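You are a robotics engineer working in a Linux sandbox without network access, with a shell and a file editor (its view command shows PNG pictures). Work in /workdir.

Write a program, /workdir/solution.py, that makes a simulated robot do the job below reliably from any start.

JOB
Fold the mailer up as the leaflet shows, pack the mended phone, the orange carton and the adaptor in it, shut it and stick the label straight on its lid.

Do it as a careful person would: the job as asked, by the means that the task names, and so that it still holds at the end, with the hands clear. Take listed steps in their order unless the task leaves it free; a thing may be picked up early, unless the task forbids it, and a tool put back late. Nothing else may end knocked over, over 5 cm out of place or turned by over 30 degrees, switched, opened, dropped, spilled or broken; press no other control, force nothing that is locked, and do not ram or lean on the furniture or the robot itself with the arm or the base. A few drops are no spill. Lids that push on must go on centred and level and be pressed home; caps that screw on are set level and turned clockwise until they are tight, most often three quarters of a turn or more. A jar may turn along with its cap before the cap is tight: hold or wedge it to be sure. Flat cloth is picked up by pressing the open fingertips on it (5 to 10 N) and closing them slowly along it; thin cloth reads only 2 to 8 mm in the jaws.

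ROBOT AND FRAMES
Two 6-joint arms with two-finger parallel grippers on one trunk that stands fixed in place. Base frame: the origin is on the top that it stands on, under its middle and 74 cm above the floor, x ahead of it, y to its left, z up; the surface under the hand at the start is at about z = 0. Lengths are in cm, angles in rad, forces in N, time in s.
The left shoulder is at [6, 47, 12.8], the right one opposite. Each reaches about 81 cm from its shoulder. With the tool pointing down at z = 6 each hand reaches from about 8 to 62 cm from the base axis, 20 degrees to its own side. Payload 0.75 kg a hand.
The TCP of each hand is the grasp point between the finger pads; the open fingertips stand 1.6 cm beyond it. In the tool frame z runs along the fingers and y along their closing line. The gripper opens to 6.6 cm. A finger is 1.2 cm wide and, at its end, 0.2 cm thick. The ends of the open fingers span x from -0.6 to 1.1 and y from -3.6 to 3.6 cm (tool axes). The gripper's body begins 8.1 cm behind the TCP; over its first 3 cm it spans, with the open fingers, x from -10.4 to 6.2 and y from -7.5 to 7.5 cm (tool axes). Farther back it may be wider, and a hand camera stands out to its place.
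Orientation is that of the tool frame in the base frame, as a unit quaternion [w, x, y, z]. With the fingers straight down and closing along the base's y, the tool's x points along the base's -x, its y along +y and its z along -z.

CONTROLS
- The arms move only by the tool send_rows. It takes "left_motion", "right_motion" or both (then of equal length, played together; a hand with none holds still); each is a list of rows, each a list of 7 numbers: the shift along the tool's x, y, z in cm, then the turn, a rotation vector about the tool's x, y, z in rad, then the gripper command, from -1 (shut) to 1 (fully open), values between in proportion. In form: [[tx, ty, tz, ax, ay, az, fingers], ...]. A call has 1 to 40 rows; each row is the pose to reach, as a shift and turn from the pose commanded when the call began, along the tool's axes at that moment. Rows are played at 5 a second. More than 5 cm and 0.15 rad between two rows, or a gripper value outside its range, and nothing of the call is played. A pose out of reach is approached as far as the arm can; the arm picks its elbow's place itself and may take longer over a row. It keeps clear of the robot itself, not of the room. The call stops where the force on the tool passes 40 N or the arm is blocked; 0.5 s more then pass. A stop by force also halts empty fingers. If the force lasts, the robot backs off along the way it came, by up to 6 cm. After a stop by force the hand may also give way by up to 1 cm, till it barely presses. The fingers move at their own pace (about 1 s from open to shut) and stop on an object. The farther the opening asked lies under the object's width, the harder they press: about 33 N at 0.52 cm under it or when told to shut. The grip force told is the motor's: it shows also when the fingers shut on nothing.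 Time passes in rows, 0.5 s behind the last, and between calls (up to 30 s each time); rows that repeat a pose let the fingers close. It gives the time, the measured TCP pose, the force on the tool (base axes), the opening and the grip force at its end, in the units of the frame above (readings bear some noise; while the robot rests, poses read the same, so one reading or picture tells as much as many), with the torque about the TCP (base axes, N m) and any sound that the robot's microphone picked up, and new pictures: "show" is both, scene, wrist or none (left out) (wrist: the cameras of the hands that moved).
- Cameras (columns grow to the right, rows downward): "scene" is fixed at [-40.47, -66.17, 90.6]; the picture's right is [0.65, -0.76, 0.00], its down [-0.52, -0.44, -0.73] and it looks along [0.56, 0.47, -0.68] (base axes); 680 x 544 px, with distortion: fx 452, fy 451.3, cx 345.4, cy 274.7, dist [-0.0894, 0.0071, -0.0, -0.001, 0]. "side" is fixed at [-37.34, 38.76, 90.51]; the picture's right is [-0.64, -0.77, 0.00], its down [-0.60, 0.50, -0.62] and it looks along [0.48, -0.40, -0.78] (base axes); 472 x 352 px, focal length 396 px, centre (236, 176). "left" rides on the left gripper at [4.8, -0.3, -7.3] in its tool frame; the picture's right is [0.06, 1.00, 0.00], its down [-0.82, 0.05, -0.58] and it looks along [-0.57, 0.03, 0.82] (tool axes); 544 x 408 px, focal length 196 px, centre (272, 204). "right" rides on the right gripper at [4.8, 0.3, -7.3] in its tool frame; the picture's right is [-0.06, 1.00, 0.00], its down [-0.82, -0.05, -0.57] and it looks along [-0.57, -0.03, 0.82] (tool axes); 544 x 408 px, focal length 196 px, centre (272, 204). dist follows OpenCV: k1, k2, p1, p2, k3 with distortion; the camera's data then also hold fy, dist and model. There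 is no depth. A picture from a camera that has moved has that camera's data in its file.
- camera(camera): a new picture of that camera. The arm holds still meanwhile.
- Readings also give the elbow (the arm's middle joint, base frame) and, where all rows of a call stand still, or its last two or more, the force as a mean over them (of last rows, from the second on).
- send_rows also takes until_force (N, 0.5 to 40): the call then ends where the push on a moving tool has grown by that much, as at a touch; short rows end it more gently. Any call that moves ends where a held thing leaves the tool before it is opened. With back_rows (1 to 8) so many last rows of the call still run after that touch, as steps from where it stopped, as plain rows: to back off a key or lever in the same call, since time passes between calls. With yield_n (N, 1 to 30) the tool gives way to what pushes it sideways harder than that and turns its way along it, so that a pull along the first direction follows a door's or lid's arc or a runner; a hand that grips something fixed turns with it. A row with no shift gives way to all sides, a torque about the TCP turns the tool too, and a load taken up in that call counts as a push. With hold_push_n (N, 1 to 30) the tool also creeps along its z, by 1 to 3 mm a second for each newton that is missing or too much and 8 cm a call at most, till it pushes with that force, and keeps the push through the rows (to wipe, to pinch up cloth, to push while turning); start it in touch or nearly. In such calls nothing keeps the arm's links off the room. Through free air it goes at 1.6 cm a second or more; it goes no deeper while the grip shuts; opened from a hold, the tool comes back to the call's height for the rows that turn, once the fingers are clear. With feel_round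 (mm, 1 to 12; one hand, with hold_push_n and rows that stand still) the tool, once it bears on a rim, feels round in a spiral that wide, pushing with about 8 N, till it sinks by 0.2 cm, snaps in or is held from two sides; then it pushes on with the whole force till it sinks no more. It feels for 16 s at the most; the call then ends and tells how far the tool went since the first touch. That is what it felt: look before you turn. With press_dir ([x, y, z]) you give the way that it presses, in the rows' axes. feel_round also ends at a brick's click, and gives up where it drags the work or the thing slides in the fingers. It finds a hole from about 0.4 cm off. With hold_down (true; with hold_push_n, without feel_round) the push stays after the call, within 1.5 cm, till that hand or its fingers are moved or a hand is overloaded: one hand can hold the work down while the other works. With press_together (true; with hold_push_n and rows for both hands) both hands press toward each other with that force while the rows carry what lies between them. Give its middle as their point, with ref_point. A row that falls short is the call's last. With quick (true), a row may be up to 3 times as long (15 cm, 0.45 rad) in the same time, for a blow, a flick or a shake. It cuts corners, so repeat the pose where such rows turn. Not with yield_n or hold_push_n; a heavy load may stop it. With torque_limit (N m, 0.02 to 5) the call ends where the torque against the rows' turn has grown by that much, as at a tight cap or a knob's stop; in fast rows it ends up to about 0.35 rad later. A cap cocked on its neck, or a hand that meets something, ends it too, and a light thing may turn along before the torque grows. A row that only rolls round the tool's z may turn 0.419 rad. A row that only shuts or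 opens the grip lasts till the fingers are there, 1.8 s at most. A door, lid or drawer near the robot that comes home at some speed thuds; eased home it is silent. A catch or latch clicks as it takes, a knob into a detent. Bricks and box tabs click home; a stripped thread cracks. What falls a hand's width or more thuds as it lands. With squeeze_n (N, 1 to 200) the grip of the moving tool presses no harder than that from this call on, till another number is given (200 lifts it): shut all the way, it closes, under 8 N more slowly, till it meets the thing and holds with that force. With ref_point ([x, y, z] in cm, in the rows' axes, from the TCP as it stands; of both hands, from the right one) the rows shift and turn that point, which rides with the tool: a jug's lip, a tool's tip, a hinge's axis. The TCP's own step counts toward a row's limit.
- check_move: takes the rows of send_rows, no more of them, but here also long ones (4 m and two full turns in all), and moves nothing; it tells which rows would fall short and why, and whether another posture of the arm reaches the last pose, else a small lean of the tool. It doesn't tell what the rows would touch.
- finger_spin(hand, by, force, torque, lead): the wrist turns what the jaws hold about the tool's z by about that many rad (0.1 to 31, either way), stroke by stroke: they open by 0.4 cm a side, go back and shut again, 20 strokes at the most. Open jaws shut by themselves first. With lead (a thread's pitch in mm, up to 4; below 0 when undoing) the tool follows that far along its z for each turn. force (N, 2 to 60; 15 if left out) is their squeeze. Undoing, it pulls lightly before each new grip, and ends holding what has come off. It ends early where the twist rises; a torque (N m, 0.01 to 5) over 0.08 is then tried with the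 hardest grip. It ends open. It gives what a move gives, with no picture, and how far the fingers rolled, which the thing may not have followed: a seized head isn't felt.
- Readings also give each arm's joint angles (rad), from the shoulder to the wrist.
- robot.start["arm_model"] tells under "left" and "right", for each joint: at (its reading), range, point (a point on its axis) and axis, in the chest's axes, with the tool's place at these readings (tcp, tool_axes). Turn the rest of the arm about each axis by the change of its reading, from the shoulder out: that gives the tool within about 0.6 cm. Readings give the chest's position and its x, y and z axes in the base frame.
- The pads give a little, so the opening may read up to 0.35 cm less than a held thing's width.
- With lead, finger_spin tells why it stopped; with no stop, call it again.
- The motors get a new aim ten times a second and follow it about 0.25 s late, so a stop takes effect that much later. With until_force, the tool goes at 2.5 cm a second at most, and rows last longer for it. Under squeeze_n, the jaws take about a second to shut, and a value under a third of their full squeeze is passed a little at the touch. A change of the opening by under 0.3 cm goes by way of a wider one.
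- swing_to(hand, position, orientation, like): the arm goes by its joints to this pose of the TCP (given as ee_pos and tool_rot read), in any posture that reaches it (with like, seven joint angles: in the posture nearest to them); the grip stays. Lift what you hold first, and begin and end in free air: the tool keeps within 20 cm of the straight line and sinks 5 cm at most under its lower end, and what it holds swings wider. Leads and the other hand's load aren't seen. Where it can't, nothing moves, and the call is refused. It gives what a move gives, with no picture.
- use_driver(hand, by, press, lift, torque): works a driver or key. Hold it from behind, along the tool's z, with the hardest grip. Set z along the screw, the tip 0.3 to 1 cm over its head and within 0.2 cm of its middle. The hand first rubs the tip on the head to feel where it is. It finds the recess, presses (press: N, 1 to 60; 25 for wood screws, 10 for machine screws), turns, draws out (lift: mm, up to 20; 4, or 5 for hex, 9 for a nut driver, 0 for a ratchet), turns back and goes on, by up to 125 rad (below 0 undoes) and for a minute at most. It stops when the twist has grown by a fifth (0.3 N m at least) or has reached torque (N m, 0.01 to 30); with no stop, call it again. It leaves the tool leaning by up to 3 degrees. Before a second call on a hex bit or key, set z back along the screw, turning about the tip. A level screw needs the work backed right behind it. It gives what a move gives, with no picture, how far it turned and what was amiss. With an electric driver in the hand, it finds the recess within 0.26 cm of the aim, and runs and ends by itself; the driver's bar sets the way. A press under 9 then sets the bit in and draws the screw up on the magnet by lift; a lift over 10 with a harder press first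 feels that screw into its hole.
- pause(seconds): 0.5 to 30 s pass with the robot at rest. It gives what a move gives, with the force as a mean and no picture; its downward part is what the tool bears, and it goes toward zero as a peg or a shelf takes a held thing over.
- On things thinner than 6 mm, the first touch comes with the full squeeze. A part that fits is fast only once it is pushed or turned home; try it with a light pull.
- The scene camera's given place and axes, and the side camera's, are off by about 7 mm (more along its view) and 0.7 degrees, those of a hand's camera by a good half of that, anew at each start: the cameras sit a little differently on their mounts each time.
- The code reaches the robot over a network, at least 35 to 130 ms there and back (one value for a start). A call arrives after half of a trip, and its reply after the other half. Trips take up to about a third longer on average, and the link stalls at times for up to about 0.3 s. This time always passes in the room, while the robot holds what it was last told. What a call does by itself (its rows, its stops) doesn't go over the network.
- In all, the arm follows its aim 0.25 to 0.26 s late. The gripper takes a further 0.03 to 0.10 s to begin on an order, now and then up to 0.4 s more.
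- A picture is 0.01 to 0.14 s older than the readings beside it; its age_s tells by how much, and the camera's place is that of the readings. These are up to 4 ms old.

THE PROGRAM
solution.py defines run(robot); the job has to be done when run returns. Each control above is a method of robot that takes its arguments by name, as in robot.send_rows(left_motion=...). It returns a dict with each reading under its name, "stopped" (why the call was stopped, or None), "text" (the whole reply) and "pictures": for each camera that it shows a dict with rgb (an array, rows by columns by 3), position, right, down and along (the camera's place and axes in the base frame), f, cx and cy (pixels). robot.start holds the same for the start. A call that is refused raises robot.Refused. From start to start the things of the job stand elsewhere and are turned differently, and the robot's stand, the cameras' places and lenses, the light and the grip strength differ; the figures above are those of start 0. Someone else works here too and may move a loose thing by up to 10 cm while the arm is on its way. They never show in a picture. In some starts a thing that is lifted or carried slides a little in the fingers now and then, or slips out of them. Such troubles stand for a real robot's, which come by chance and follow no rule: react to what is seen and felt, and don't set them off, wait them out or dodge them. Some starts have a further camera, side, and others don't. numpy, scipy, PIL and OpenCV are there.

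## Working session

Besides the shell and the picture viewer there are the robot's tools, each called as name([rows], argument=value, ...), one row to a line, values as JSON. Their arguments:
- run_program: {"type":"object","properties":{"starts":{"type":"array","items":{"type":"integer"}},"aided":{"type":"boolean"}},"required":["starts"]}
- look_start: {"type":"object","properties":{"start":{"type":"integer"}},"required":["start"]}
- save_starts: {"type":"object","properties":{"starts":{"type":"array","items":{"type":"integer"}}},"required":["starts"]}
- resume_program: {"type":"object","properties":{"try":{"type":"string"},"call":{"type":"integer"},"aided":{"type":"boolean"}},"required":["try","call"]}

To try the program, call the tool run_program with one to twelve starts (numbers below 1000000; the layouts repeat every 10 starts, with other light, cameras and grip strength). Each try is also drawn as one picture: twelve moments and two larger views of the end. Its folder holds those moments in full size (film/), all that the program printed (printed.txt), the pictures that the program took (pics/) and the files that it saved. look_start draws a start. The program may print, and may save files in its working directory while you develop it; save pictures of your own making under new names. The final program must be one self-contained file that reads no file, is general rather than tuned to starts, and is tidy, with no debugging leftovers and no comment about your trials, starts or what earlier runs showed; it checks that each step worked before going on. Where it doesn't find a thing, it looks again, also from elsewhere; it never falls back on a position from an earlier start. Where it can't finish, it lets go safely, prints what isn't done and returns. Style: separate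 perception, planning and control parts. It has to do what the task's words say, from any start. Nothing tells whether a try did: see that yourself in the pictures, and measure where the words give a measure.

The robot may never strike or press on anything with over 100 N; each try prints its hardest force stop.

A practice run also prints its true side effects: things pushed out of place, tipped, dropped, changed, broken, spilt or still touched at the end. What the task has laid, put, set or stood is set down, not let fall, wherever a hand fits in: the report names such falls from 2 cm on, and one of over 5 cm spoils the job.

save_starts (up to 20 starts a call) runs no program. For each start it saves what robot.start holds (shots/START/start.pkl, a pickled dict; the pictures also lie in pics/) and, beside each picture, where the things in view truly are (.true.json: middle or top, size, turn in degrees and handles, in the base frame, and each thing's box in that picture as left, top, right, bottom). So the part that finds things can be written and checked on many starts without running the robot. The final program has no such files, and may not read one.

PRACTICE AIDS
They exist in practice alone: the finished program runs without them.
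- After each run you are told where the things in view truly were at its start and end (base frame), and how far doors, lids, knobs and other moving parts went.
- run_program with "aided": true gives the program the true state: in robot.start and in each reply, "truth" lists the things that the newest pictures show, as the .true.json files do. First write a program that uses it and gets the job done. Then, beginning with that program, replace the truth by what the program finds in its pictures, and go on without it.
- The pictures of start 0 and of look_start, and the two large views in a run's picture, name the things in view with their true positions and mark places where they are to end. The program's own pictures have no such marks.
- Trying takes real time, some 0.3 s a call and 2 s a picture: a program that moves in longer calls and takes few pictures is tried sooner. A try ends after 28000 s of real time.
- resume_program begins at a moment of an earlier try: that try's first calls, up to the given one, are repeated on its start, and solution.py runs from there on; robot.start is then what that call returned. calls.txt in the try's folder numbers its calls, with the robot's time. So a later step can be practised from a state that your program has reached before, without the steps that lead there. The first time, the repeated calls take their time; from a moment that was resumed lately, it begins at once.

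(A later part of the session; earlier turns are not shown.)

```bash
cd /workdir && cat src/00_head.py src/10_model.py
```

```text
"""Fold a roll-end mailer, pack three things in it, shut it and label it.

The file has five parts: geometry, models, perception, control and the job.
Lengths are in cm, forces in N, panel angles in degrees, joint angles in rad.
"""
import cv2
import numpy as np
from scipy.ndimage import map_coordinates
from scipy.spatial.transform import Rotation


class Failed(Exception):
    """A step could not be done."""


# =============================================================================
# Geometry
# =============================================================================

EX, EY, EZ = np.eye(3)


def vec(*values):
    return np.array(values, float)


def unit(v):
    v = np.asarray(v, float)
    return v / np.linalg.norm(v)


def expm(rotvec):
    """Rotation matrix of a rotation vector."""
    angle = np.sqrt(rotvec @ rotvec)
    if angle < 1e-12:
        return np.eye(3)
    x, y, z = rotvec / angle
    k = np.array([[0, -z, y], [z, 0, -x], [-y, x, 0]])
    return np.eye(3) + np.sin(angle) * k + (1 - np.cos(angle)) * k @ k


def logm(matrix):
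    """Rotation vector of a rotation matrix."""
    return Rotation.from_matrix(matrix).as_rotvec()


def turn(axis, degrees):
    return expm(unit(axis) * np.radians(degrees))


def sind(degrees):
    return np.sin(np.radians(degrees))


def cosd(degrees):
    return np.cos(np.radians(degrees))


def heading(v):
    return np.degrees(np.arctan2(v[1], v[0]))


def wrap(degrees, period=360.0):
    return (degrees + period / 2) % period - period / 2


class Pose:
    """A rigid transform: rotation R, then shift p."""

    def __init__(self, p=(0, 0, 0), R=np.eye(3)):
        self.p, self.R = np.array(p, float), np.array(R, float)

    def __matmul__(self, other):
        if isinstance(other, Pose):
            return Pose(self.p + self.R @ other.p, self.R @ other.R)
        return np.asarray(other, float) @ self.R.T + self.p

    def inv(self):
        return Pose(-self.R.T @ self.p, self.R.T)

    def shifted(self, shift):
        return Pose(self.p + shift, self.R)

    def nudged(self, delta):
        """Shifted by delta[:3] and turned about its own origin by delta[3:]."""
        return Pose(self.p + delta[:3], expm(delta[3:]) @ self.R)

    def minus(self, other):
        """The nudge that takes the other pose to this one."""
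        return np.r_[self.p - other.p, logm(self.R @ other.R.T)]

    @property
    def yaw(self):
        return heading(self.R[:, 0])


def flat_pose(x, y, yaw, z=0.0):
    return Pose((x, y, z), turn(EZ, yaw))


def hinge(point, axis, degrees):
    """The transform that turns about a line."""
    rot = turn(axis, degrees)
    return Pose(point - rot @ np.asarray(point, float), rot)


def jacobian(function, x, step=1e-5):
    value = function(x)
    return value, np.array([(function(x + d) - value) / step for d in np.eye(len(x)) * step]).T


# =============================================================================
# Models: the mailer, the gripper and the arms
# =============================================================================

# The mailer's frame has its origin under the middle of the base, x (u) towards
# the lid, y (v) to the left and z up.
CARD = 0.3
HALF_DEPTH, HALF_WIDTH, WALL = 6.15, 10.3, 7.1
LID_LENGTH, LID_HALF_WIDTH = 11.95, 9.2
SIDES = {"L": 1, "R": -1}


def _make_panels():
    """name: (parent, point on the crease, its axis, outline in the flat blank)."""
    panels = {
        "base": (None, None, None, [(-6.15, -10.3), (6.15, -10.3), (6.15, 10.3), (-6.15, 10.3)]),
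        "front": ("base", (-6.15, 0), (0, 1),
                  [(-6.15, -10), (-6.15, 10), (-13.25, 10), (-13.25, 1.1), (-12.5, 0.8),
                   (-12.15, 0), (-12.5, -0.8), (-13.25, -1.1), (-13.25, -10)]),
        "back": ("base", (6.15, 0), (0, -1), [(6.15, -10), (13.25, -10), (13.25, 10), (6.15, 10)]),
        "lid": ("back", (13.25, 0), (0, -1), [(13.25, -9.2), (25.2, -9.2), (25.2, 9.2), (13.25, 9.2)]),
        "tuck": ("lid", (25.2, 0), (0, -1),
                 [(25.2, -8.8), (29.9, -8.8), (31.25, -8.2), (31.8, -6.8), (31.8, 6.8),
                  (31.25, 8.2), (29.9, 8.8), (25.2, 8.8)]),
    }
    ear = [(6.5, 10), (13.0, 10), (12.85, 13.2), (11.45, 15.7), (6.9, 15.7), (6.5, 15.2)]
    wing = [(13.6, 9.2), (24.5, 9.2), (22.4, 15.4), (18.6, 15.4), (16.6, 14.2), (15.1, 12.75), (14.1, 11.2)]
    for side, s in SIDES.items():
        def add(name, parent, crease, outline, su=1):
            mirrored = [(su * u, s * v) for u, v in outline][::s * su]
            panels[name + side] = (parent, (0, s * crease), (s, 0), mirrored)
        add("outer", "base", 10.3, [(-6.27, 10.3), (6.27, 10.3), (6.27, 17.4), (-6.27, 17.4)])
        add("top", "outer" + side, 17.4, [(-5.85, 17.4), (5.85, 17.4), (5.85, 18.1), (-5.85, 18.1)])
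        add("inner", "top" + side, 18.1, [(-5.85, 18.1), (5.85, 18.1), (5.55, 24.95), (-5.55, 24.95)])
        add("frontear", "front", 10.0, ear, -1)
        add("backear", "back", 10.0, ear)
        add("wing", "lid", 9.2, wing)
    return panels


PANELS = _make_panels()
OUTLINES = {name: np.array([(u, v, CARD / 2) for u, v in panel[3]]) for name, panel in PANELS.items()}


def panel_poses(angles):
    """For each panel the transform from the flat blank to its folded place."""
    poses = {"base": Pose()}
    for name, (parent, point, axis, _) in PANELS.items():
        if parent:
            angle = angles.get(name, 0.0)
            poses[name] = poses[parent]
            if angle:
                poses[name] = poses[parent] @ hinge(vec(*point, CARD / 2), vec(*axis, 0), angle)
    return poses


# Poses of a hand are those of its tip: the point between the fingers' ends.
TIP = Pose((0.23, 0, 1.65))
FULL_OPENING = 6.6
FINGER_HALF_WIDTH, FINGER_END = 0.5, 0.23


def tool_axes(along, camera_side):
    """Tool axes with the fingers along one direction and the camera towards another."""
    z = unit(along)
    x = unit(camera_side - z * (z @ camera_side))
    return np.column_stack([x, np.cross(z, x), z])


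DOWN = tool_axes(-EZ, -EX)
JOINTS = [0, 1, 3, 4, 5, 6]


class Chain:
    """An arm's nominal kinematics, as its motors read it."""

    def __init__(self, start, hand):
        model, chest = start["arm_model"][hand], vec(*start["chest position"])
        self.home = np.array(model["at"])[JOINTS]
        self.limits = np.array(model["range"])[JOINTS]
        self.points = np.array(model["point"])[JOINTS] + chest
        self.axes = np.array([unit(a) for a in np.array(model["axis"])[JOINTS]])
        self.tcp = Pose(chest + model["tcp"], Rotation.from_matrix(np.array(model["tool_axes"]).T).as_matrix())

    def links(self, q):
        """The TCP's pose, and a point and the axis of each joint."""
        rot, shift, points, axes = np.eye(3), np.zeros(3), [], []
        for point, axis, angle in zip(self.points, self.axes, q - self.home):
            points.append(rot @ point + shift)
            axes.append(rot @ axis)
            step = expm(axis * angle)
            shift = shift + rot @ (point - step @ point)
            rot = rot @ step
        return Pose(shift, rot) @ self.tcp, np.array(points), np.array(axes)

    def forward(self, q):
        return self.links(q)[0]

    def inverse(self, goal, seed):
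        q = np.array(seed, float)
        for _ in range(80):
            pose, points, axes = self.links(q)
            error = goal.minus(pose) * [1, 1, 1, 20, 20, 20]
            if np.abs(error).max() < 1e-3:
                break
            jac = np.vstack([np.cross(axes, pose.p - points).T, 20 * axes.T])
            step = np.linalg.solve(jac.T @ jac + 0.01 * np.eye(6), jac.T @ error)
            q += step * min(1.0, 0.3 / np.abs(step).max())
        return q

    def sag_and_play(self, q):
        """Per joint: how far it hangs from its aim, and half the width of its dead band."""
        pose, points, axes = self.links(q)
        lever = np.einsum("ij,ij->i", axes, np.cross(pose @ vec(-1, 0, -11) - points, -EZ))
        sag = vec(0, 0.38 * lever[1], 9.7, 1.1 * lever[3], 0.4 * lever[4], 0)
        play = vec(1.8, 0.29 * abs(lever[1]), 9.0, 3.6, 4.2, 4.5)
        return sag / 1000, play / 1000


class ArmModel:
    """Where an arm's tip and camera truly are at given motor readings.

    The 17 calibration values are the joints' offsets, a shift and tilt of the
    arm's foot, and the error of the camera's mount.
    """

    SPREAD = np.r_[[0.015] * 3, [0.04] * 3, [0.25] * 3, [0.005] * 2, [0.6, 0.6, 1.0], [0.006] * 3]

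    def __init__(self, chain, mount):
        self.chain, self.nominal_mount = chain, mount
        self.values = np.zeros(17)

    def foot(self, values):
        rot, point = expm(np.r_[values[9:11], 0]), self.chain.points[0]
        return Pose(point - rot @ point + values[6:9], rot)

    def tcp(self, q, values):
        return self.foot(values) @ self.chain.forward(q + values[:6])

    def tip(self, q):
        return self.tcp(q, self.values) @ TIP

    def camera(self, q, values=None):
        values = self.values if values is None else values
        return self.tcp(q, values) @ self.nominal_mount.nudged(values[11:])

    def joints_for(self, tip, seed):
        offsets = self.values[:6]
        return self.chain.inverse(self.foot(self.values).inv() @ tip @ TIP.inv(), seed + offsets) - offsets
```

```bash
cd /workdir && cat src/20_vision.py src/40_control.py
```

```text
# =============================================================================
# Perception
# =============================================================================

CARD_OVER_TABLE = 0.36  # in log(green / red)


class View:
    """A picture with its lens, its camera's pose and a few colour measures."""

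    def __init__(self, picture, name, joints=None, opening=None):
        self.name, self.joints, self.opening = name, joints, opening
        self.rgb = picture["rgb"]
        axes = np.array([picture["right"], picture["down"], picture["along"]], float).T
        self.pose = Pose(picture["position"], Rotation.from_matrix(axes).as_matrix())
        self.focal = vec(picture["f"], picture.get("fy", picture["f"]))
        self.centre = vec(picture["cx"], picture["cy"]) - 0.5
        self.dist = None if picture.get("dist") is None else np.array(picture["dist"], float)
        smooth = cv2.GaussianBlur(self.rgb.astype(np.float32), (0, 0), 0.7) + 4
        self.red = smooth[..., 0]
        self.green = np.log(smooth[..., 1] / self.red)
        self.blue = np.log(smooth[..., 2] / self.red)

    def project(self, points, pose=None):
        pose = pose or self.pose
        local = (np.asarray(points, float) - pose.p) @ pose.R
        x = local[..., :2] / np.maximum(local[..., 2:], 0.3)
        if self.dist is not None:
            k1, k2, p1, p2, k3 = self.dist
            r2 = np.minimum((x * x).sum(-1, keepdims=True), 2.0)
            x = (x * (1 + k1 * r2 + k2 * r2 ** 2 + k3 * r2 ** 3)
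                 + 2 * x[..., :1] * x[..., 1:] * [p1, p2] + (r2 + 2 * x * x) * [p2, p1])
        return x * self.focal + self.centre

    def depth(self, points, pose=None):
        pose = pose or self.pose
        return (np.asarray(points, float) - pose.p) @ pose.R[:, 2]

    def normals(self, points, along, outward, pose=None):
        """Pixels of edge points, and the edges' outward normals in the picture."""
        pixels = self.project(points, pose)
        tangent = self.project(points + 0.05 * along, pose) - pixels
        tangent /= np.linalg.norm(tangent, axis=1, keepdims=True) + 1e-9
        normal = np.c_[tangent[:, 1], -tangent[:, 0]]
        side = ((self.project(points + 0.05 * outward, pose) - pixels) * normal).sum(1)
        return pixels, normal * np.sign(side)[:, None]


def sample(image, pixels, outside=np.nan):
    return map_coordinates(image, [pixels[..., 1], pixels[..., 0]], order=1, cval=outside)


def best_step(response, offsets):
    """For each row of edge responses: the strongest one's offset, and its strength."""
    rows = np.arange(len(response))
    liking = np.exp(-0.5 * (offsets / offsets[-1]) ** 2)
    k = np.clip((response * liking).argmax(1), 1, len(offsets) - 2)
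    a, b, c = response[rows, k - 1], response[rows, k], response[rows, k + 1]
    fraction = np.clip(0.5 * (a - c) / np.minimum(a - 2 * b + c, -1e-6), -1, 1)
    return offsets[k] + fraction * (offsets[1] - offsets[0]), b


def robust_fit(residuals, x, noise, prior_information, rounds=4):
    """Gauss-Newton with outliers played down and a zero-mean prior on x."""
    for _ in range(rounds):
        r, jac = jacobian(residuals, x)
        weight = 0.25 / noise ** 2 / (1 + (r / (2 * noise)) ** 2) ** 2
        information = jac.T @ (jac * weight[:, None])
        x = x - np.linalg.solve(information + prior_information, jac.T @ (weight * r) + prior_information @ x)
    return x, information, residuals(x)


# ---- the hand camera's mount, from the fingers that it sees ----

def finger_edges(opening):
    """Points on the fingers' outlines in the TCP frame, with the edges' directions and outsides."""
    rows = []
    for s in (1, -1):
        inner, outer = opening / 2 + 0.05, opening / 2 + FINGER_END
        rows += [((x, s * inner, 0), (1, 0, 0), (0, -s, 1)) for x in np.linspace(-0.25, 0.25, 5)]
        for start, along, outward, length in (((-0.5, s * inner, 0), (-0.306, s * 0.073, -1), (-1, -s, 0), 3.5),
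                                              ((0.5, s * outer, 0), (0.233, s * 0.343, -1), (1, s * 0.3, 0.5), 2.5)):
            rows += [(start + t * vec(*along), along, outward) for t in np.linspace(0.4, length, 10)]
    points, along, outward = (np.array(column, float) for column in zip(*rows))
    return TIP @ points, along, outward


def fit_mount(views, mount):
    """The mount's error, from pictures taken with the fingers open."""
    view = views[0]
    red = np.max([v.red for v in views], axis=0)
    points, along, outward = finger_edges(view.opening)
    prior = np.diag(ArmModel.SPREAD[11:] ** -2.0)
    best = None
    for lead in (0.0, 1.3, -1.3):
        x = np.r_[lead * mount.R[:, 2], 0, 0, 0]
        for reach, noise in ((30, 8), (24, 4), (12, 2), (6, 1), (3, 0.5), (3, 0.3)):
            pixels, normal = view.normals(points, along, outward, mount.nudged(x))
            offsets = np.arange(-reach - 1, reach + 1.1, 0.5)
            profile = sample(red, pixels[:, None] + normal[:, None] * offsets[:, None], 0)
            offset, strength = best_step(profile[:, 4:] - profile[:, :-4], offsets[2:-2])
            found, normal = pixels + normal * offset[:, None], normal * (strength > 20)[:, None]
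            x, _, r = robust_fit(lambda d: ((view.project(points, mount.nudged(d)) - found) * normal).sum(1),
                                 x, noise, prior)
        share = np.mean((np.abs(r) < 0.8) & (strength > 20))
        if best is None or share > best[1]:
            best = x, share
    return best


# ---- the flat blank ----

def top_view(view, centre, half, scale, z):
    """Pixels of the picture that show a square of the plane at height z."""
    ticks = np.arange(-half, half, 1 / scale)
    grid = np.stack(np.broadcast_arrays(centre[0] + ticks[None, :], centre[1] + ticks[:, None], z), -1)
    pixels = view.project(grid)
    pixels[view.depth(grid) < 2] = -10
    return pixels


def table_tone(green):
    """The table's log(green / red), from a mix of table and card pixels."""
    bins = np.arange(-1.0, 0.3, 0.02)
    counts = np.convolve(np.histogram(green, bins)[0], [1, 2, 3, 2, 1], "same").astype(float)
    gap = round(CARD_OVER_TABLE / 0.02)
    return bins[np.argmax(counts[:-gap] * (counts[gap:] + 0.01 * counts.max()))] + 0.01


def find_blank(views):
    """The flat blank's rough pose, by sliding its shape over the table. Also how well it fits."""
    centre, half, scale, size = vec(26, -4), 56, 2, 34
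    evidence = 0
    for view in views:
        pixels = top_view(view, centre, half, scale, CARD)
        green, red = sample(view.green, pixels), sample(view.red, pixels, 0)
        lit = (red > 80) & np.isfinite(green)
        near = lit[(half - 28) * scale:(half + 28) * scale, (half - 28) * scale:(half + 28) * scale]
        if near.sum() < 2000:
            continue
        green = green - table_tone(green[(half - 28) * scale:(half + 28) * scale,
                                         (half - 28) * scale:(half + 28) * scale][near])
        evidence = evidence + lit * ((np.abs(green - CARD_OVER_TABLE) < 0.1) * 1.0 - (np.abs(green) < 0.15))
    best = None
    for yaw in np.arange(-180, 180, 3.0):
        shape = np.zeros((2 * size * scale + 1,) * 2, np.uint8)
        for outline in OUTLINES.values():
            corners = ((flat_pose(size, size, yaw) @ outline)[:, :2] * scale * 16).round().astype(np.int32)
            cv2.fillPoly(shape, [corners], 1, shift=4)
        template = 2.0 * shape - cv2.dilate(shape, np.ones((13, 13)))
        scores = cv2.matchTemplate(np.float32(evidence), np.float32(template), cv2.TM_CCORR)
        _, score, _, place = cv2.minMaxLoc(scores)
        score /= np.abs(template).sum() * len(views)
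        if best is None or score > best[1]:
            best = flat_pose(*(centre - half + size + vec(*place) / scale), yaw), score
    return best


def _edge_samples():
    rows = []
    for k, outline in enumerate(OUTLINES.values()):
        for a, b in zip(outline, np.roll(outline, -1, 0)):
            count = round(np.linalg.norm(b - a) / 0.6)
            rows += [(a + (b - a) * (i + 0.5) / count, unit(b - a), k) for i in range(count)]
    points, along, owner = (np.array(column) for column in zip(*rows))
    return points, along, np.cross(along, EZ), owner


EDGE_POINTS, EDGE_ALONG, EDGE_OUTWARD, EDGE_OWNER = _edge_samples()
ON_RIM = np.array([not any(cv2.pointPolygonTest(np.float32(o[:, :2]), tuple(p[:2]), False) >= 0
                           for o in OUTLINES.values()) for p in EDGE_POINTS + 0.7 * EDGE_OUTWARD])


def fit_camera_to_blank(view, guess, spread):
    """The camera's pose in the flat blank's frame, the information on it, and the edge points matched."""
    rim, along, outward = EDGE_POINTS[ON_RIM], EDGE_ALONG[ON_RIM], EDGE_OUTWARD[ON_RIM]
    prior = np.diag(np.repeat([spread, spread / 25], 3) ** -2.0)
    x = np.zeros(6)
    for reach, noise in ((36, 10), (24, 6), (16, 3), (8, 1.5), (5, 0.7), (3, 0.4)):
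        if reach > 8 + 20 * spread:
            continue
        pose = guess.nudged(x)
        points = rim - np.outer(np.sign(((pose.p - rim) * outward).sum(1)), EZ) * CARD / 2
        pixels, normal = view.normals(points, along, outward, pose)
        offsets = np.arange(-reach - 3, reach + 3.1, 0.5)
        line = pixels[:, None] + normal[:, None] * offsets[:, None]
        green, red = sample(view.green, line), sample(view.red, line, 0)
        drop = green[:, :-12] - green[:, 12:]
        plausible = (red[:, :-12] > 90) & (red[:, 12:] > 70) & (drop > 0.2) & (drop < 0.52)
        offset, strength = best_step(np.where(plausible, green[:, 4:-8] - green[:, 8:-4], 0), offsets[6:-6])
        good = (strength > 0.1) & (view.depth(points, pose) > 3)
        if good.sum() < 30:
            return guess, np.zeros((6, 6)), 0
        found = pixels + normal * offset[:, None]
        x, information, r = robust_fit(
            lambda d: ((view.project(points[good], guess.nudged(d)) - found[good]) * normal[good]).sum(1),
            x, noise, prior)
    return guess.nudged(x), information, int((np.abs(r) < 1).sum())


class Calibration:
    """Joint estimate of both arms' errors and of the blank's pose, from pictures of the blank."""

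    def __init__(self, models, blank):
        self.models, self.blank = models, blank
        self.mounts, self.sightings = {}, []

    def add_fingers(self, hand, views):
        model = self.models[hand]
        error, share = fit_mount(views, model.nominal_mount)
        if share > 0.6:
            self.mounts[hand] = model.values[11:] = error
        return share > 0.6

    def add_blank(self, view, spread):
        guess = self.blank.inv() @ self.models[view.name].camera(view.joints)
        pose, information, matched = fit_camera_to_blank(view, guess, spread)
        if matched >= 50:
            floor = np.diag(np.repeat([0.04, 0.0015], 3) ** 2)
            whitening = np.linalg.cholesky(np.linalg.inv(np.linalg.inv(information + 1e-3 * np.eye(6)) + floor)).T
            self.sightings.append((view.name, view.joints, pose, whitening))
        return matched >= 50

    def solve(self):
        """Updates the models and the blank's pose; gives each sighting's misfit in standard deviations."""
        hands = list(self.models)

        def residuals(x):
            values = dict(zip(hands, x[3:].reshape(2, -1)))
            to_blank = flat_pose(*x[:3]).inv()
            seen = [whitening @ (to_blank @ self.models[hand].camera(joints, values[hand])).minus(pose)
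                    for hand, joints, pose, whitening in self.sightings]
            mounts = [(values[hand][11:] - error) / np.repeat([0.04, 0.004], 3) for hand, error in self.mounts.items()]
            return np.concatenate(seen + mounts)

        x = np.r_[self.blank.p[:2], self.blank.yaw, np.concatenate([m.values for m in self.models.values()])]
        prior = np.diag(np.r_[[1e-6] * 3, np.tile(ArmModel.SPREAD ** -2.0, 2)])
        for tolerance in (100, 30, 8, 3, 3):
            r, jac = jacobian(residuals, x)
            weight = 1 / (1 + (r / tolerance) ** 2)
            x = x - np.linalg.solve(jac.T @ (jac * weight[:, None]) + prior, jac.T @ (weight * r) + prior @ x)
        self.blank = flat_pose(*x[:3])
        for hand, values in zip(hands, x[3:].reshape(2, -1)):
            self.models[hand].values = values.copy()
        return np.sqrt((r[:6 * len(self.sightings)].reshape(-1, 6) ** 2).mean(1))


# =============================================================================
# Control
# =============================================================================

HANDS = {"left": 1, "right": -1}
ROW_TIME = 0.2


def read_pose(reply, hand):
    w, x, y, z = reply[hand + "_tool_rot"]
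    return Pose(reply[hand + "_ee_pos"], Rotation.from_quat([x, y, z, w]).as_matrix())


class Hand:
    """One arm: its model, its latest readings, what it was told and what is wanted of it."""

    def __init__(self, start, name):
        self.name, self.side = name, HANDS[name]
        self.chain = Chain(start, name)
        camera = View(start["pictures"][name], name).pose
        self.model = ArmModel(self.chain, read_pose(start, name).inv() @ camera)
        self.read(start)
        self.accept_place()
        self.gap = self.opening

    def read(self, reply):
        self.read_tcp = read_pose(reply, self.name)
        self.joints = self.chain.inverse(self.read_tcp, np.array(reply[self.name + "_joint angles"])[JOINTS])
        self.force = vec(*reply[self.name + "_wrist_force"])
        self.opening = reply[self.name + "_opening"]

    def accept_place(self):
        """After a stop the robot aims at where it stands."""
        self.aim, self.wanted = self.read_tcp, self.joints.copy()
        self.lean = np.zeros(6)

    @property
    def tip(self):
        return self.model.tip(self.joints)

    @property
    def goal(self):
        return self.model.tip(self.wanted)

    def aim_for(self, joints):
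        """The TCP pose to command so that the joints, with their sag and friction, get to these angles."""
        step = joints - self.wanted
        self.lean = np.where(np.abs(step) > 3e-4, np.sign(step), self.lean)
        self.wanted = joints
        sag, play = self.chain.sag_and_play(joints)
        return self.chain.forward(joints - sag + self.lean * play)

    def line(self, waypoints, speed):
        """Rows (joints, opening) along straight lines through tip poses, or (pose, opening) pairs."""
        rows, pose, joints, gap = [], self.goal, self.wanted, self.gap
        for waypoint in waypoints:
            end, end_gap = waypoint if isinstance(waypoint, tuple) else (waypoint, gap)
            delta = end.minus(pose)
            count = int(max(np.linalg.norm(delta[:3]) / min(speed * ROW_TIME, 3.0), np.linalg.norm(delta[3:]) / 0.1,
                            abs(end_gap - gap) / 1.4)) + 1
            for k in range(1, count + 1):
                joints = self.model.joints_for(pose.nudged(delta * k / count), joints)
                rows.append((joints, gap + (end_gap - gap) * k / count))
            pose, gap = end, end_gap
        return rows


class Rig:
    """Both arms and the cameras."""

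    def __init__(self, robot):
        self.robot = robot
        self.hands = {name: Hand(robot.start, name) for name in HANDS}
        self.left, self.right = self.hands["left"], self.hands["right"]
        self.reply = robot.start

    def take(self, reply):
        self.reply = reply
        for hand in self.hands.values():
            hand.read(reply)
        return reply

    def look(self, name):
        picture = self.robot.camera(camera=name)["pictures"][name]
        if name not in HANDS:
            return View(picture, name)
        hand = self.hands[name]
        view = View(picture, name, hand.joints, hand.opening)
        view.pose = hand.model.camera(hand.joints)
        return view

    def swing(self, hand, tip, seed=None):
        """Goes through free air by the joints; this also makes the commanded pose known."""
        joints = hand.model.joints_for(tip, hand.wanted if seed is None else seed)
        hand.aim = hand.aim_for(joints)
        x, y, z, w = Rotation.from_matrix(hand.aim.R).as_quat().tolist()
        reply = self.take(self.robot.swing_to(hand=hand.name, position=hand.aim.p.tolist(), orientation=[w, x, y, z],
                                              like=np.insert(joints, 2, 0.0).tolist()))
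        if reply["stopped"]:
            hand.accept_place()
        return not reply["stopped"]

    def play(self, paths, **options):
        """Plays rows for one hand or both together. Tells whether they ran to their end."""
        rows, last = [], {hand: hand.aim for hand in paths}
        for k in range(max(len(path) for path in paths.values())):
            row = {hand: path[min(k, len(path) - 1)] for hand, path in paths.items()}
            aims = {hand: hand.aim_for(joints) for hand, (joints, _) in row.items()}
            steps = {hand: aims[hand].minus(last[hand]) for hand in paths}
            parts = int(max(max(np.linalg.norm(d[:3]) / 4.8, np.linalg.norm(d[3:]) / 0.145) for d in steps.values())) + 1
            rows += [{hand: (last[hand].nudged(steps[hand] * i / parts), row[hand][1]) for hand in paths}
                     for i in range(1, parts + 1)]
            last = aims
        for first in range(0, len(rows), 40):
            motions = {}
            for hand in paths:
                to_tool, motion = hand.aim.inv(), []
                for row in rows[first:first + 40]:
                    hand.aim, hand.gap = row[hand]
                    step = to_tool @ hand.aim
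                    grip = float(np.clip(2 * hand.gap / FULL_OPENING - 1, -1, 1))
                    motion.append([*step.p.tolist(), *logm(step.R).tolist(), grip])
                motions[hand.name + "_motion"] = motion
            if self.take(self.robot.send_rows(**motions, **options))["stopped"]:
                for hand in paths:
                    hand.accept_place()
                return False
        return True

    def move(self, hand, *waypoints, speed=15.0, **options):
        return self.play({hand: hand.line(waypoints, speed)}, **options)
```

```bash
cd /workdir && cat dev/dbg.py dev/e14.py dev/e15.py dev/e6.py
```

```text
import pickle, time, os
np.set_printoptions(precision=2, suppress=True, linewidth=200)
TRUTH={}; T0=time.time(); CALLS=[0]
SHORT={'mailer lid':'lid','mailer tuck flap':'tuck','mailer back wall':'back','mailer front wall':'front'}
for _s,_n in(('left','L'),('right','R')):
    for _a,_b in(('lid wing','wing'),('back ear','backear'),('front ear','frontear'),('inner wall','inner'),('outer wall','outer'),('wall top','top')): SHORT[f'mailer {_s} {_a}']=_b+_n
NOW={}
CLOCK=[0]
def _note(reply):
    CLOCK[0]=reply.get('clock',CLOCK[0])
    odd=[l for l in reply['text'].split('\n') if l and not l.startswith(('taken','clock','left_','right_','chest','left joints allow','right joints allow','stops so far'))]
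    if odd: print('   >> call',CALLS[0],' | '.join(odd)[:300])
    for t in reply.get('truth') or []:
        TRUTH[t['name']]=t
        if 'now' in t: NOW[SHORT[t['name']]]=(t['now'],CLOCK[0])
class Spy:
    def __init__(s,r): s._r=r; s.start=r.start; s.Refused=r.Refused
    def __getattr__(s,n):
        f=getattr(s._r,n)
        def g(**kw):
            r=f(**kw); CALLS[0]+=1; _note(r); return r
        return g
def angles(rig=None):
    return ' '.join(f"{k}={v:.0f}{'' if rig is None or rig.reply['clock']-t<1 else '?'}" for k,(v,t) in NOW.items() if abs(v)>.7)
def true_angles(): return {k:v for k,(v,t) in NOW.items()}
def rep(rig,hand,tag='',B=Pose()):
    Bi=B.inv(); t=Bi@hand.tip; g=Bi@hand.goal; e=t.minus(g)
    print(f'{tag} {hand.name[0]} goal',g.p,'err',e[:3],np.degrees(e[3:]).round(1),'F',(Bi.R@hand.force).round(1),'w',hand.opening)
def mstate():
    t=TRUTH['mailer']; return f"mailer {t['centre']} {t['yaw']+90} tilt {t['tilt']}"
def overlay(view,M,ang,name,sc=1,pose=None):
    im=cv2.resize(cv2.cvtColor(view.rgb,cv2.COLOR_RGB2BGR),None,fx=sc,fy=sc,interpolation=cv2.INTER_CUBIC)
    for n,P in panel_poses(ang).items():
        X=M@P@OUTLINES[n]
        if (view.depth(X,pose)<1).any(): continue
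        cv2.polylines(im,[np.round(((view.project(X,pose)+.5)*sc-.5)*16).astype(np.int32)],True,(255,255,0),1,cv2.LINE_AA,4)
    if name: cv2.imwrite(name,im)
    return im
def dump(o):
    return {k:(('Pose',v.p,v.R) if isinstance(v,Pose) else v) for k,v in o.items()}
def undump(o):
    return {k:(Pose(v[1],v[2]) if isinstance(v,tuple) and len(v)==3 and isinstance(v[0],str) and v[0]=='Pose' else v) for k,v in o.items()}
def save_state(rig,name,**extra):
    S=dict(reply={k:v for k,v in rig.reply.items() if k!='pictures'},calls=CALLS[0],start={k:v for k,v in FIRST[0].items()},extra=dump(extra),now=dict(NOW),truth=dict(TRUTH),
      hands={n:dump(dict(values=h.model.values,aim=h.aim,wanted=h.wanted,lean=h.lean,gap=h.gap)) for n,h in rig.hands.items()})
    pickle.dump(S,open(f'state_{name}.pkl','wb')); print('STATE',name,'call',CALLS[0],'clock',rig.reply['clock'],'real',round(time.time()-T0))
FIRST=[]
def new_rig(robot):
    FIRST.append(robot.start); _note(robot.start); return Rig(Spy(robot))
def load_state(robot,path):
    S=pickle.load(open('/workdir/runs/'+path,'rb')); FIRST.append(S['start']); CALLS[0]=S['calls']; CLOCK[0]=S['reply']['clock']; NOW.update(S['now']); TRUTH.update(S['truth'])
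    rig=Rig.__new__(Rig); rig.robot=Spy(robot); rig.hands={n:Hand(S['start'],n) for n in HANDS}; rig.left,rig.right=rig.hands['left'],rig.hands['right']
    rig.take(S['reply'])
    for n,h in rig.hands.items():
        d=undump(S['hands'][n]); h.model.values=d.pop('values'); h.__dict__.update(d)
    return rig,undump(S['extra'])
def park_pose(hand): return Pose((26,hand.side*30,27),tool_axes(-EZ,vec(-1,hand.side,0)))
def calibrate(rig):
    start=rig.robot.start
    blank,score=find_blank([View(start['pictures'][n],n) for n in('scene','side') if n in start['pictures']])
    cal=Calibration({n:h.model for n,h in rig.hands.items()},blank)
    for hand in rig.hands.values(): rig.swing(hand,park_pose(hand))
    for hand in rig.hands.values():
        s=hand.side; c=vec(max(blank.p[0],18),blank.p[1],0); views=[]
        for shift,along,cam in (((4,4,20),(0,0,-1),(-1,0,0)),((4,12,12),(0.55,-0.2,-1),(-0.5,1,0)),((12,4,15),(0,0,-1),(0.6,1,0)),((6,12,11),(-0.55,-0.3,-1),(1,0.6,0)),((8,-4,13),(0,-0.6,-1),(-1,0,0))):
            m=vec(1,s,1)
            rig.move(hand,Pose(c+m*shift,tool_axes(m*along,m*cam)),speed=20); 
            views.append(rig.look(hand.name))
        print('fingers',cal.add_fingers(hand.name,views),hand.model.values[11:14])
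        for v in views:
            ok=cal.add_blank(v,2.0 if not cal.sightings else 1.0); mis=cal.solve()
        print(mis)
        rig.move(hand,hand.goal.shifted(10*EZ),park_pose(hand),speed=20)
    for h in rig.hands.values(): print(np.degrees(h.model.values[:6]),h.model.values[6:9],np.degrees(h.model.values[9:11]),h.model.values[11:14])
    print(cal.blank.p,cal.blank.yaw,mstate())
    return cal
def true_pose():
    t=TRUTH['mailer']; return flat_pose(*t['centre'][:2],t['yaw']+90)
def see(rig,tag='',cam='scene'):
    v=rig.look(cam); print('  ==',tag,angles(rig),'|',mstate()); return v
def lean(side,tilt,fwd=0,cam=1):
    """body leans to own side by tilt, to the front by fwd; camera (+x) side towards cam*u"""
    return tool_axes(vec(np.tan(np.radians(fwd)),-side*np.tan(np.radians(tilt)),-1),vec(cam,0,0))
def show(rig,hand,M,name,ang=None,sc=2):
    v=rig.look(hand.name); im=overlay(v,M,true_angles() if ang is None else ang,None,sc)
    pts=hand.model.tcp(hand.joints,hand.model.values)@finger_edges(hand.opening)[0]
    for p in v.project(pts): cv2.circle(im,tuple(np.round((p+.5)*sc-.5).astype(int).tolist()),1,(0,255,0),-1)
    cv2.imwrite(name,im); return v
def drag(rig,B,target):
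    L,R=rig.left,rig.right
    H={h:Pose((13.8,h.side*12.3,0),lean(h.side,12)) for h in (L,R)}
    def both(f,speed=15): rig.play({h:h.line(f(h),speed) for h in (L,R)})
    both(lambda h:[(B@H[h].shifted(vec(0,h.side*3,10)),0),B@H[h].shifted(vec(.3,h.side*1.2,1))])
    both(lambda h:[B@H[h].shifted(vec(.3,h.side*1.2,-.3))],3)
    z={h:h.tip.p[2]-.12 for h in (L,R)}; print(z.values())
    d=target.minus(B)
    both(lambda h:[B.nudged(d*k/4)@H[h].shifted(z[h]*EZ) for k in range(5)],4)
    both(lambda h:[h.goal.shifted(3*EZ)],5); see(rig)
    return true_pose()
def run(robot):
    rig,S=load_state(robot,'021_start2/state_a.pkl'); B=S['B']; L,R=rig.left,rig.right; hand=R
    rig.move(L,L.goal.shifted(5*EZ)); rig.move(R,R.goal.shifted(5*EZ),B@Pose((-12,-14,10),lean(-1,10)))
    rig.move(L,B@Pose((-2,-5,5),lean(1,25,-25,-1)),B@Pose((-2,-5,1.3),lean(1,25,-25,-1))); rig.move(L,L.goal.shifted(-1.9*EZ),speed=3); rep(rig,L,'hold',B)
    out=vec(-1,0,0); edge=vec(-13.25,-8,0); gap=3
    F=Pose((0,-gap/2,0))
    for tilt,yaw,pre,speed in((10,0,1.5,1),(10,0,1.5,4),(4,0,1.5,2),(20,0,1.5,2),(10,25,1.5,2),(10,0,2.5,2),(4,0,.7,2),(20,0,2.5,2)):
        B=true_pose(); gap=3 if tilt>9 else 6; F=Pose((0,-gap/2,0))
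        A=turn(EZ,yaw)@tool_axes(-out*sind(tilt)-EZ*cosd(tilt),np.cross(EZ,out))
        def P(d,z): return B@Pose(edge+out*d+EZ*z,A)@F
        def where(): p=(B.inv()@hand.tip@F.inv()).p; return (p-edge).round(2)
        def tell(tag): rig.look('right'); print('   ',tag,where(),hand.force,NOW['front'][0])
        print(tilt,yaw,pre,speed,mstate())
        rig.move(hand,(P(.8,2),gap),P(.8,.6)); rig.move(hand,P(.8,-.4),speed=3); z0=where()[2]
        rig.move(hand,P(-pre,z0-.1),speed=2); d=-where()[0]; print('    in',where(),hand.force)
        rig.move(hand,P(d-pre,z0+1.1),speed=speed); tell('up')
        if NOW['front'][0]>3:
            rig.move(hand,P(d-pre,z0+.2),speed=1); rig.move(hand,P(.8,z0+.2),speed=2); tell('left')
        rig.move(hand,hand.goal.shifted(EZ),P(-1,1.5),P(-1,0),P(-1,1.5),speed=5)
def poke(rig,hand,B,panel,edge,out,cam,angle,pre,tilt=20,gap=3.0):
    _,point,axis,_=PANELS[panel]; point,axis=vec(*point,0),vec(*axis,0); out=unit(vec(*out,0)); edge=vec(*edge,0)
    A=tool_axes(-out*sind(tilt)-EZ*cosd(tilt),cam*np.cross(EZ,out))
    s=np.sign(A[:,1]@out); F=Pose((0,-s*gap/2,0))
    def P(d,z,phi=0): return B@Pose(hinge(point,axis,phi)@edge+out*d+EZ*z,A)@F
    def where(): p=(B.inv()@hand.tip@F.inv()).p; return (p-edge)@out,p[2]
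    rig.move(hand,(P(.9,5),gap),P(.9,.7)); rig.move(hand,P(.9,-.45),speed=3); d,z0=where(); print('down',d,z0,hand.force)
    rig.move(hand,P(-pre*.7,z0-.1),speed=2); d,z=where(); print('in',d,z,hand.force); KL(rig,hand)
    rig.move(hand,P(d-pre*.6,z0+.8),P(d-pre*.6,z0+.2),P(d+.7,z0+.2),P(d+.7,z0-.15),speed=2); see(rig,'gap',hand.name)
    rig.move(hand,P(d-pre,z0-.1),speed=2); print('in',where(),hand.force); KL(rig,hand)
    rig.move(hand,*[P(d-pre,z0,phi) for phi in np.linspace(5,angle,9)],speed=4); print(where(),hand.force); see(rig,'up',hand.name)
    rig.move(hand,hand.goal.shifted(B.R@out*(pre+2.5)),speed=5); see(rig,'released')
def KL(rig,h):
    pose,pts,ax=h.chain.links(h.joints); J=np.cross(ax,(pose@TIP.p-pts)/100)
    print('   K',h.name,'dq',(h.joints-h.wanted)*1000,'JtF',J@h.force)
def run(robot):
    rig,S=load_state(robot,'021_start2/state_a.pkl'); B=S['B']; L,R=rig.left,rig.right; hand=R
    rig.move(L,L.goal.shifted(5*EZ)); rig.move(R,R.goal.shifted(5*EZ),B@Pose((-12,-14,10),lean(-1,10)))
    H=B@Pose((-4,-4,.3),lean(1,25,-25,-1))
    rig.move(L,H.shifted(5*EZ),H.shifted(EZ)); KL(rig,L); rig.move(L,H.shifted(-1.25*EZ),speed=3); rep(rig,L,'hold',B); KL(rig,L)
    poke(rig,R,B,'front',(-13.25,-7),(-1,0),1,45,1.6)
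    save_state(rig,'a',B=B)
    rig.move(L,H.shifted(2*EZ),B@Pose((10,28,18),lean(1,25,0,-1)))
    A=lean(-1,15,10,-1)
    rig.move(R,(B@Pose((-14,-4,8),A),0),B@Pose((-11.5,-4,4),A)); rig.move(R,B@Pose((-12,-4,-.2),A),speed=3); rep(rig,R,'pedal',B); see(rig)
    save_state(rig,'b',B=B)
def run(robot):
    rig,S=load_state(robot,'008_start4/state_cal.pkl'); B=S['B']; L,R=rig.left,rig.right
    H=B@Pose((0,-3,.3),tool_axes(vec(0,.5,-1),vec(-1,0,0)))
    rig.move(R,(H.shifted(10*EZ),0),H.shifted(EZ)); rep(rig,R,'pre',B); rig.move(R,H.shifted(-.3*EZ),speed=3); rep(rig,R,'hold',B)
    tilt=20; gap=3.0
    A=tool_axes(vec(0,-sind(tilt),-cosd(tilt)),vec(-1,0,0))
    def P(v,z): return B@Pose(vec(0,v,z)-A[:,1]*gap/2,A)
    def at(v,z,**k): rig.move(L,P(v,z),speed=3); rep(rig,L,f'{v:.2f} {z:.2f}',B)
    rig.move(L,(P(25.6,8),gap),P(25.6,1)); rep(rig,L,'pre',B)
    at(25.6,-.2); z0=L.tip.p[2]-gap/2*sind(tilt); print('z0',z0)
    at(25.6,z0+.02); at(25.2,z0); at(24.9,z0); 
    for phi,r in ((0,6.65),(5,6.6),(12,6.55),(20,6.5),(30,6.45),(40,6.4),(50,6.3)):
        at(18.1+r*cosd(phi),z0+r*sind(phi)); rig.look('scene'); print(angles(rig),mstate())
    save_state(rig,'a',B=B)
    rig.move(L,L.goal.shifted(vec(0,4,1))); rig.look('scene'); print(angles(rig),mstate())
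    rig.take(rig.robot.pause(seconds=5)); rig.look('scene'); print(angles(rig),mstate())
    save_state(rig,'b',B=B)
```

```bash
cd /workdir && ls runs runs/023_start2 runs/023_start2/* && cat runs/023_start2/printed.txt && cat runs/022_start2/printed.txt; ls start0/pics shots/2
```

```text
runs/023_start2/calls.txt
runs/023_start2/film.png
runs/023_start2/printed.txt
runs/023_start2/solution.py
runs/023_start2/state_a.pkl
runs/023_start2/state_b.pkl

runs:
002_start0
003_start4
004_start2
004_start4
005_start14
006_start4
007_start4
008_start4
009_start4
010_start4
011_start4
012_start4
013_start4
014_start4
015_start4
015_start8
016_start4
017_start4
018_start4
019_start4
020_start4
021_start2
022_start2
023_start2

runs/023_start2:
calls.txt
film
film.png
pics
printed.txt
solution.py
state_a.pkl
state_b.pkl

runs/023_start2/film:
00_59s.png
01_59s.png
02_70s.png
03_70s.png
04_76s.png
05_82s.png
06_88s.png
07_88s.png
08_96s.png
09_96s.png
10_98s.png
11_98s.png

runs/023_start2/pics:
040_scene.json
040_scene.png
052_right.json
052_right.png
055_right.json
055_right.png
058_scene.json
058_scene.png
063_scene.json
063_scene.png
   K left dq [ 0.59  1.18  2.21  2.05  0.91 -0.21] JtF [-0.58 -2.67 -2.06  0.51 -0.66  0.01]
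hold l goal [-4.   -4.   -0.95] err [-0.07 -0.23  1.12] [-0.9  0.7 -0.1] F [-0.7  5.  14.6] w 0.0
   K left dq [ -2.69 -10.42 -11.25  14.61  17.3   -0.23] JtF [-0.46 -8.13 -3.53  1.28  0.75  0.01]
down 0.846554252091174 -0.16926243561691723 [-1.2  1.6 10.6]
in 0.021610023819730984 -0.1457031030502971 [-7.8  3.   1.7]
   K right dq [33.91 -4.09  0.49  4.07  8.68  1.08] JtF [ 2.81 -0.95 -1.63  0.94 -1.05  0.02]
  == gap  | mailer [25.0, -7.2, 0.2] -2.0 tilt 0
in (np.float64(-0.021593809587116652), np.float64(-0.1250680409364574)) [-9.8  5.4  2.8]
   K right dq [42.45 -5.   -0.75 10.32  4.33 -7.2 ] JtF [ 3.66 -1.61 -2.84  1.08 -1.65  0.02]
(np.float64(-3.700693388839966), np.float64(4.999615583370285)) [ 0.5  0.1 -7.1]
  == up  | mailer [25.1, -7.2, 0.2] -2.0 tilt 0
  == released  | mailer [25.1, -7.2, 0.2] -2.0 tilt 0
STATE a call 43 clock 87.7 real 46
pedal r goal [-12.   -4.   -0.2] err [0.02 0.13 0.35] [-0.  -0.2  0.1] F [-0.7 -2.7 12.9] w 0.0
  ==   | mailer [25.1, -7.2, 0.2] -2.0 tilt 0
STATE b call 47 clock 98.2 real 61
hold l goal [-2.  -5.  -0.6] err [-0.15 -0.17  0.78] [-0.6  0.4 -0.3] F [ 0.   1.6 10.9] w 0.0
10 0 1.5 1 mailer [25.0, -7.1, 0.2] -2.0 tilt 0
    in [ 0.01  0.22 -0.18] [ -9.1 -12.    5. ]
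    up [0.31 0.14 0.77] [ -6.3  -0.7 -10.2] 7.5
    left [-0.62  0.02  0.06] [ 1.3 10.6 -4.9] 0.0
10 0 1.5 4 mailer [25.3, -7.2, 0.2] -2.0 tilt 0
    in [-0.02  0.21 -0.18] [-10.9  -8.6   6.5]
    up [0.11 0.16 0.72] [ -7.6  -1.4 -10.6] 7.6
    left [-0.81 -0.01  0.07] [ 1.  10.4 -5.1] 1.2
4 0 1.5 2 mailer [25.4, -7.2, 0.2] -1.0 tilt 0
    in [-0.11  0.06 -0.23] [-11.7 -14.5   7.2]
    up [-0.08  0.06  0.57] [ -7.1  -1.4 -10.5] 7.6
    left [-0.74  0.1   0.04] [ 3.5 10.9 -3.3] 1.2
20 0 1.5 2 mailer [25.4, -7.2, 0.2] -1.0 tilt 0
    in [ 0.02  0.18 -0.09] [-9.1 -3.3 -4.2]
    up [0.17 0.19 0.66] [ -6.5  -0.2 -10.2] 8.1
    left [-0.82  0.21  0.04] [ 1.  -8.7  0.1] 1.2
10 25 1.5 2 mailer [25.6, -7.2, 0.2] -1.0 tilt 0
    in [-0.32  0.2  -0.18] [-11.4 -14.5   6.8]
    up [-0.24  0.17  0.7 ] [ -7.3  -0.5 -10.9] 8.2
    left [-0.69  0.11  0.05] [ 1.2  9.4 -4.5] 1.1
10 0 2.5 2 mailer [25.6, -7.2, 0.2] -1.0 tilt 0
    in [ 0.17  0.27 -0.16] [-16.  -17.4  13.2]
    up [1.02 0.16 0.68] [ -9.6  -0.9 -10.4] 7.9
    left [-0.72  0.06  0.04] [ 1.6 10.5 -5. ] 1.0
4 0 0.7 2 mailer [26.4, -7.0, 0.2] 1.0 tilt 0
    in [-0.12  0.16 -0.23] [-5.8 -8.1  6.4]
    up [-0.08  0.17  0.75] [ -1.8   1.  -11.2] 8.6
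    left [-0.74  0.13 -0.13] [ 2.3 11.4 -2.6] 0.9
20 0 2.5 2 mailer [26.4, -7.0, 0.2] 1.0 tilt 0
    in [-0.01  0.33 -0.1 ] [-18.7 -11.5  15.4]
    up [0.77 0.32 0.68] [ -9.5  -2.  -10.4] 7.7
    left [-0.71 -0.06  0.02] [ 1.9  7.6 -6.4] 1.0
shots/2:
pics
start.pkl

start0/pics:
000_left.json
000_left.png
000_right.json
000_right.png
000_scene.json
000_scene.png
000_side.json
000_side.png
```

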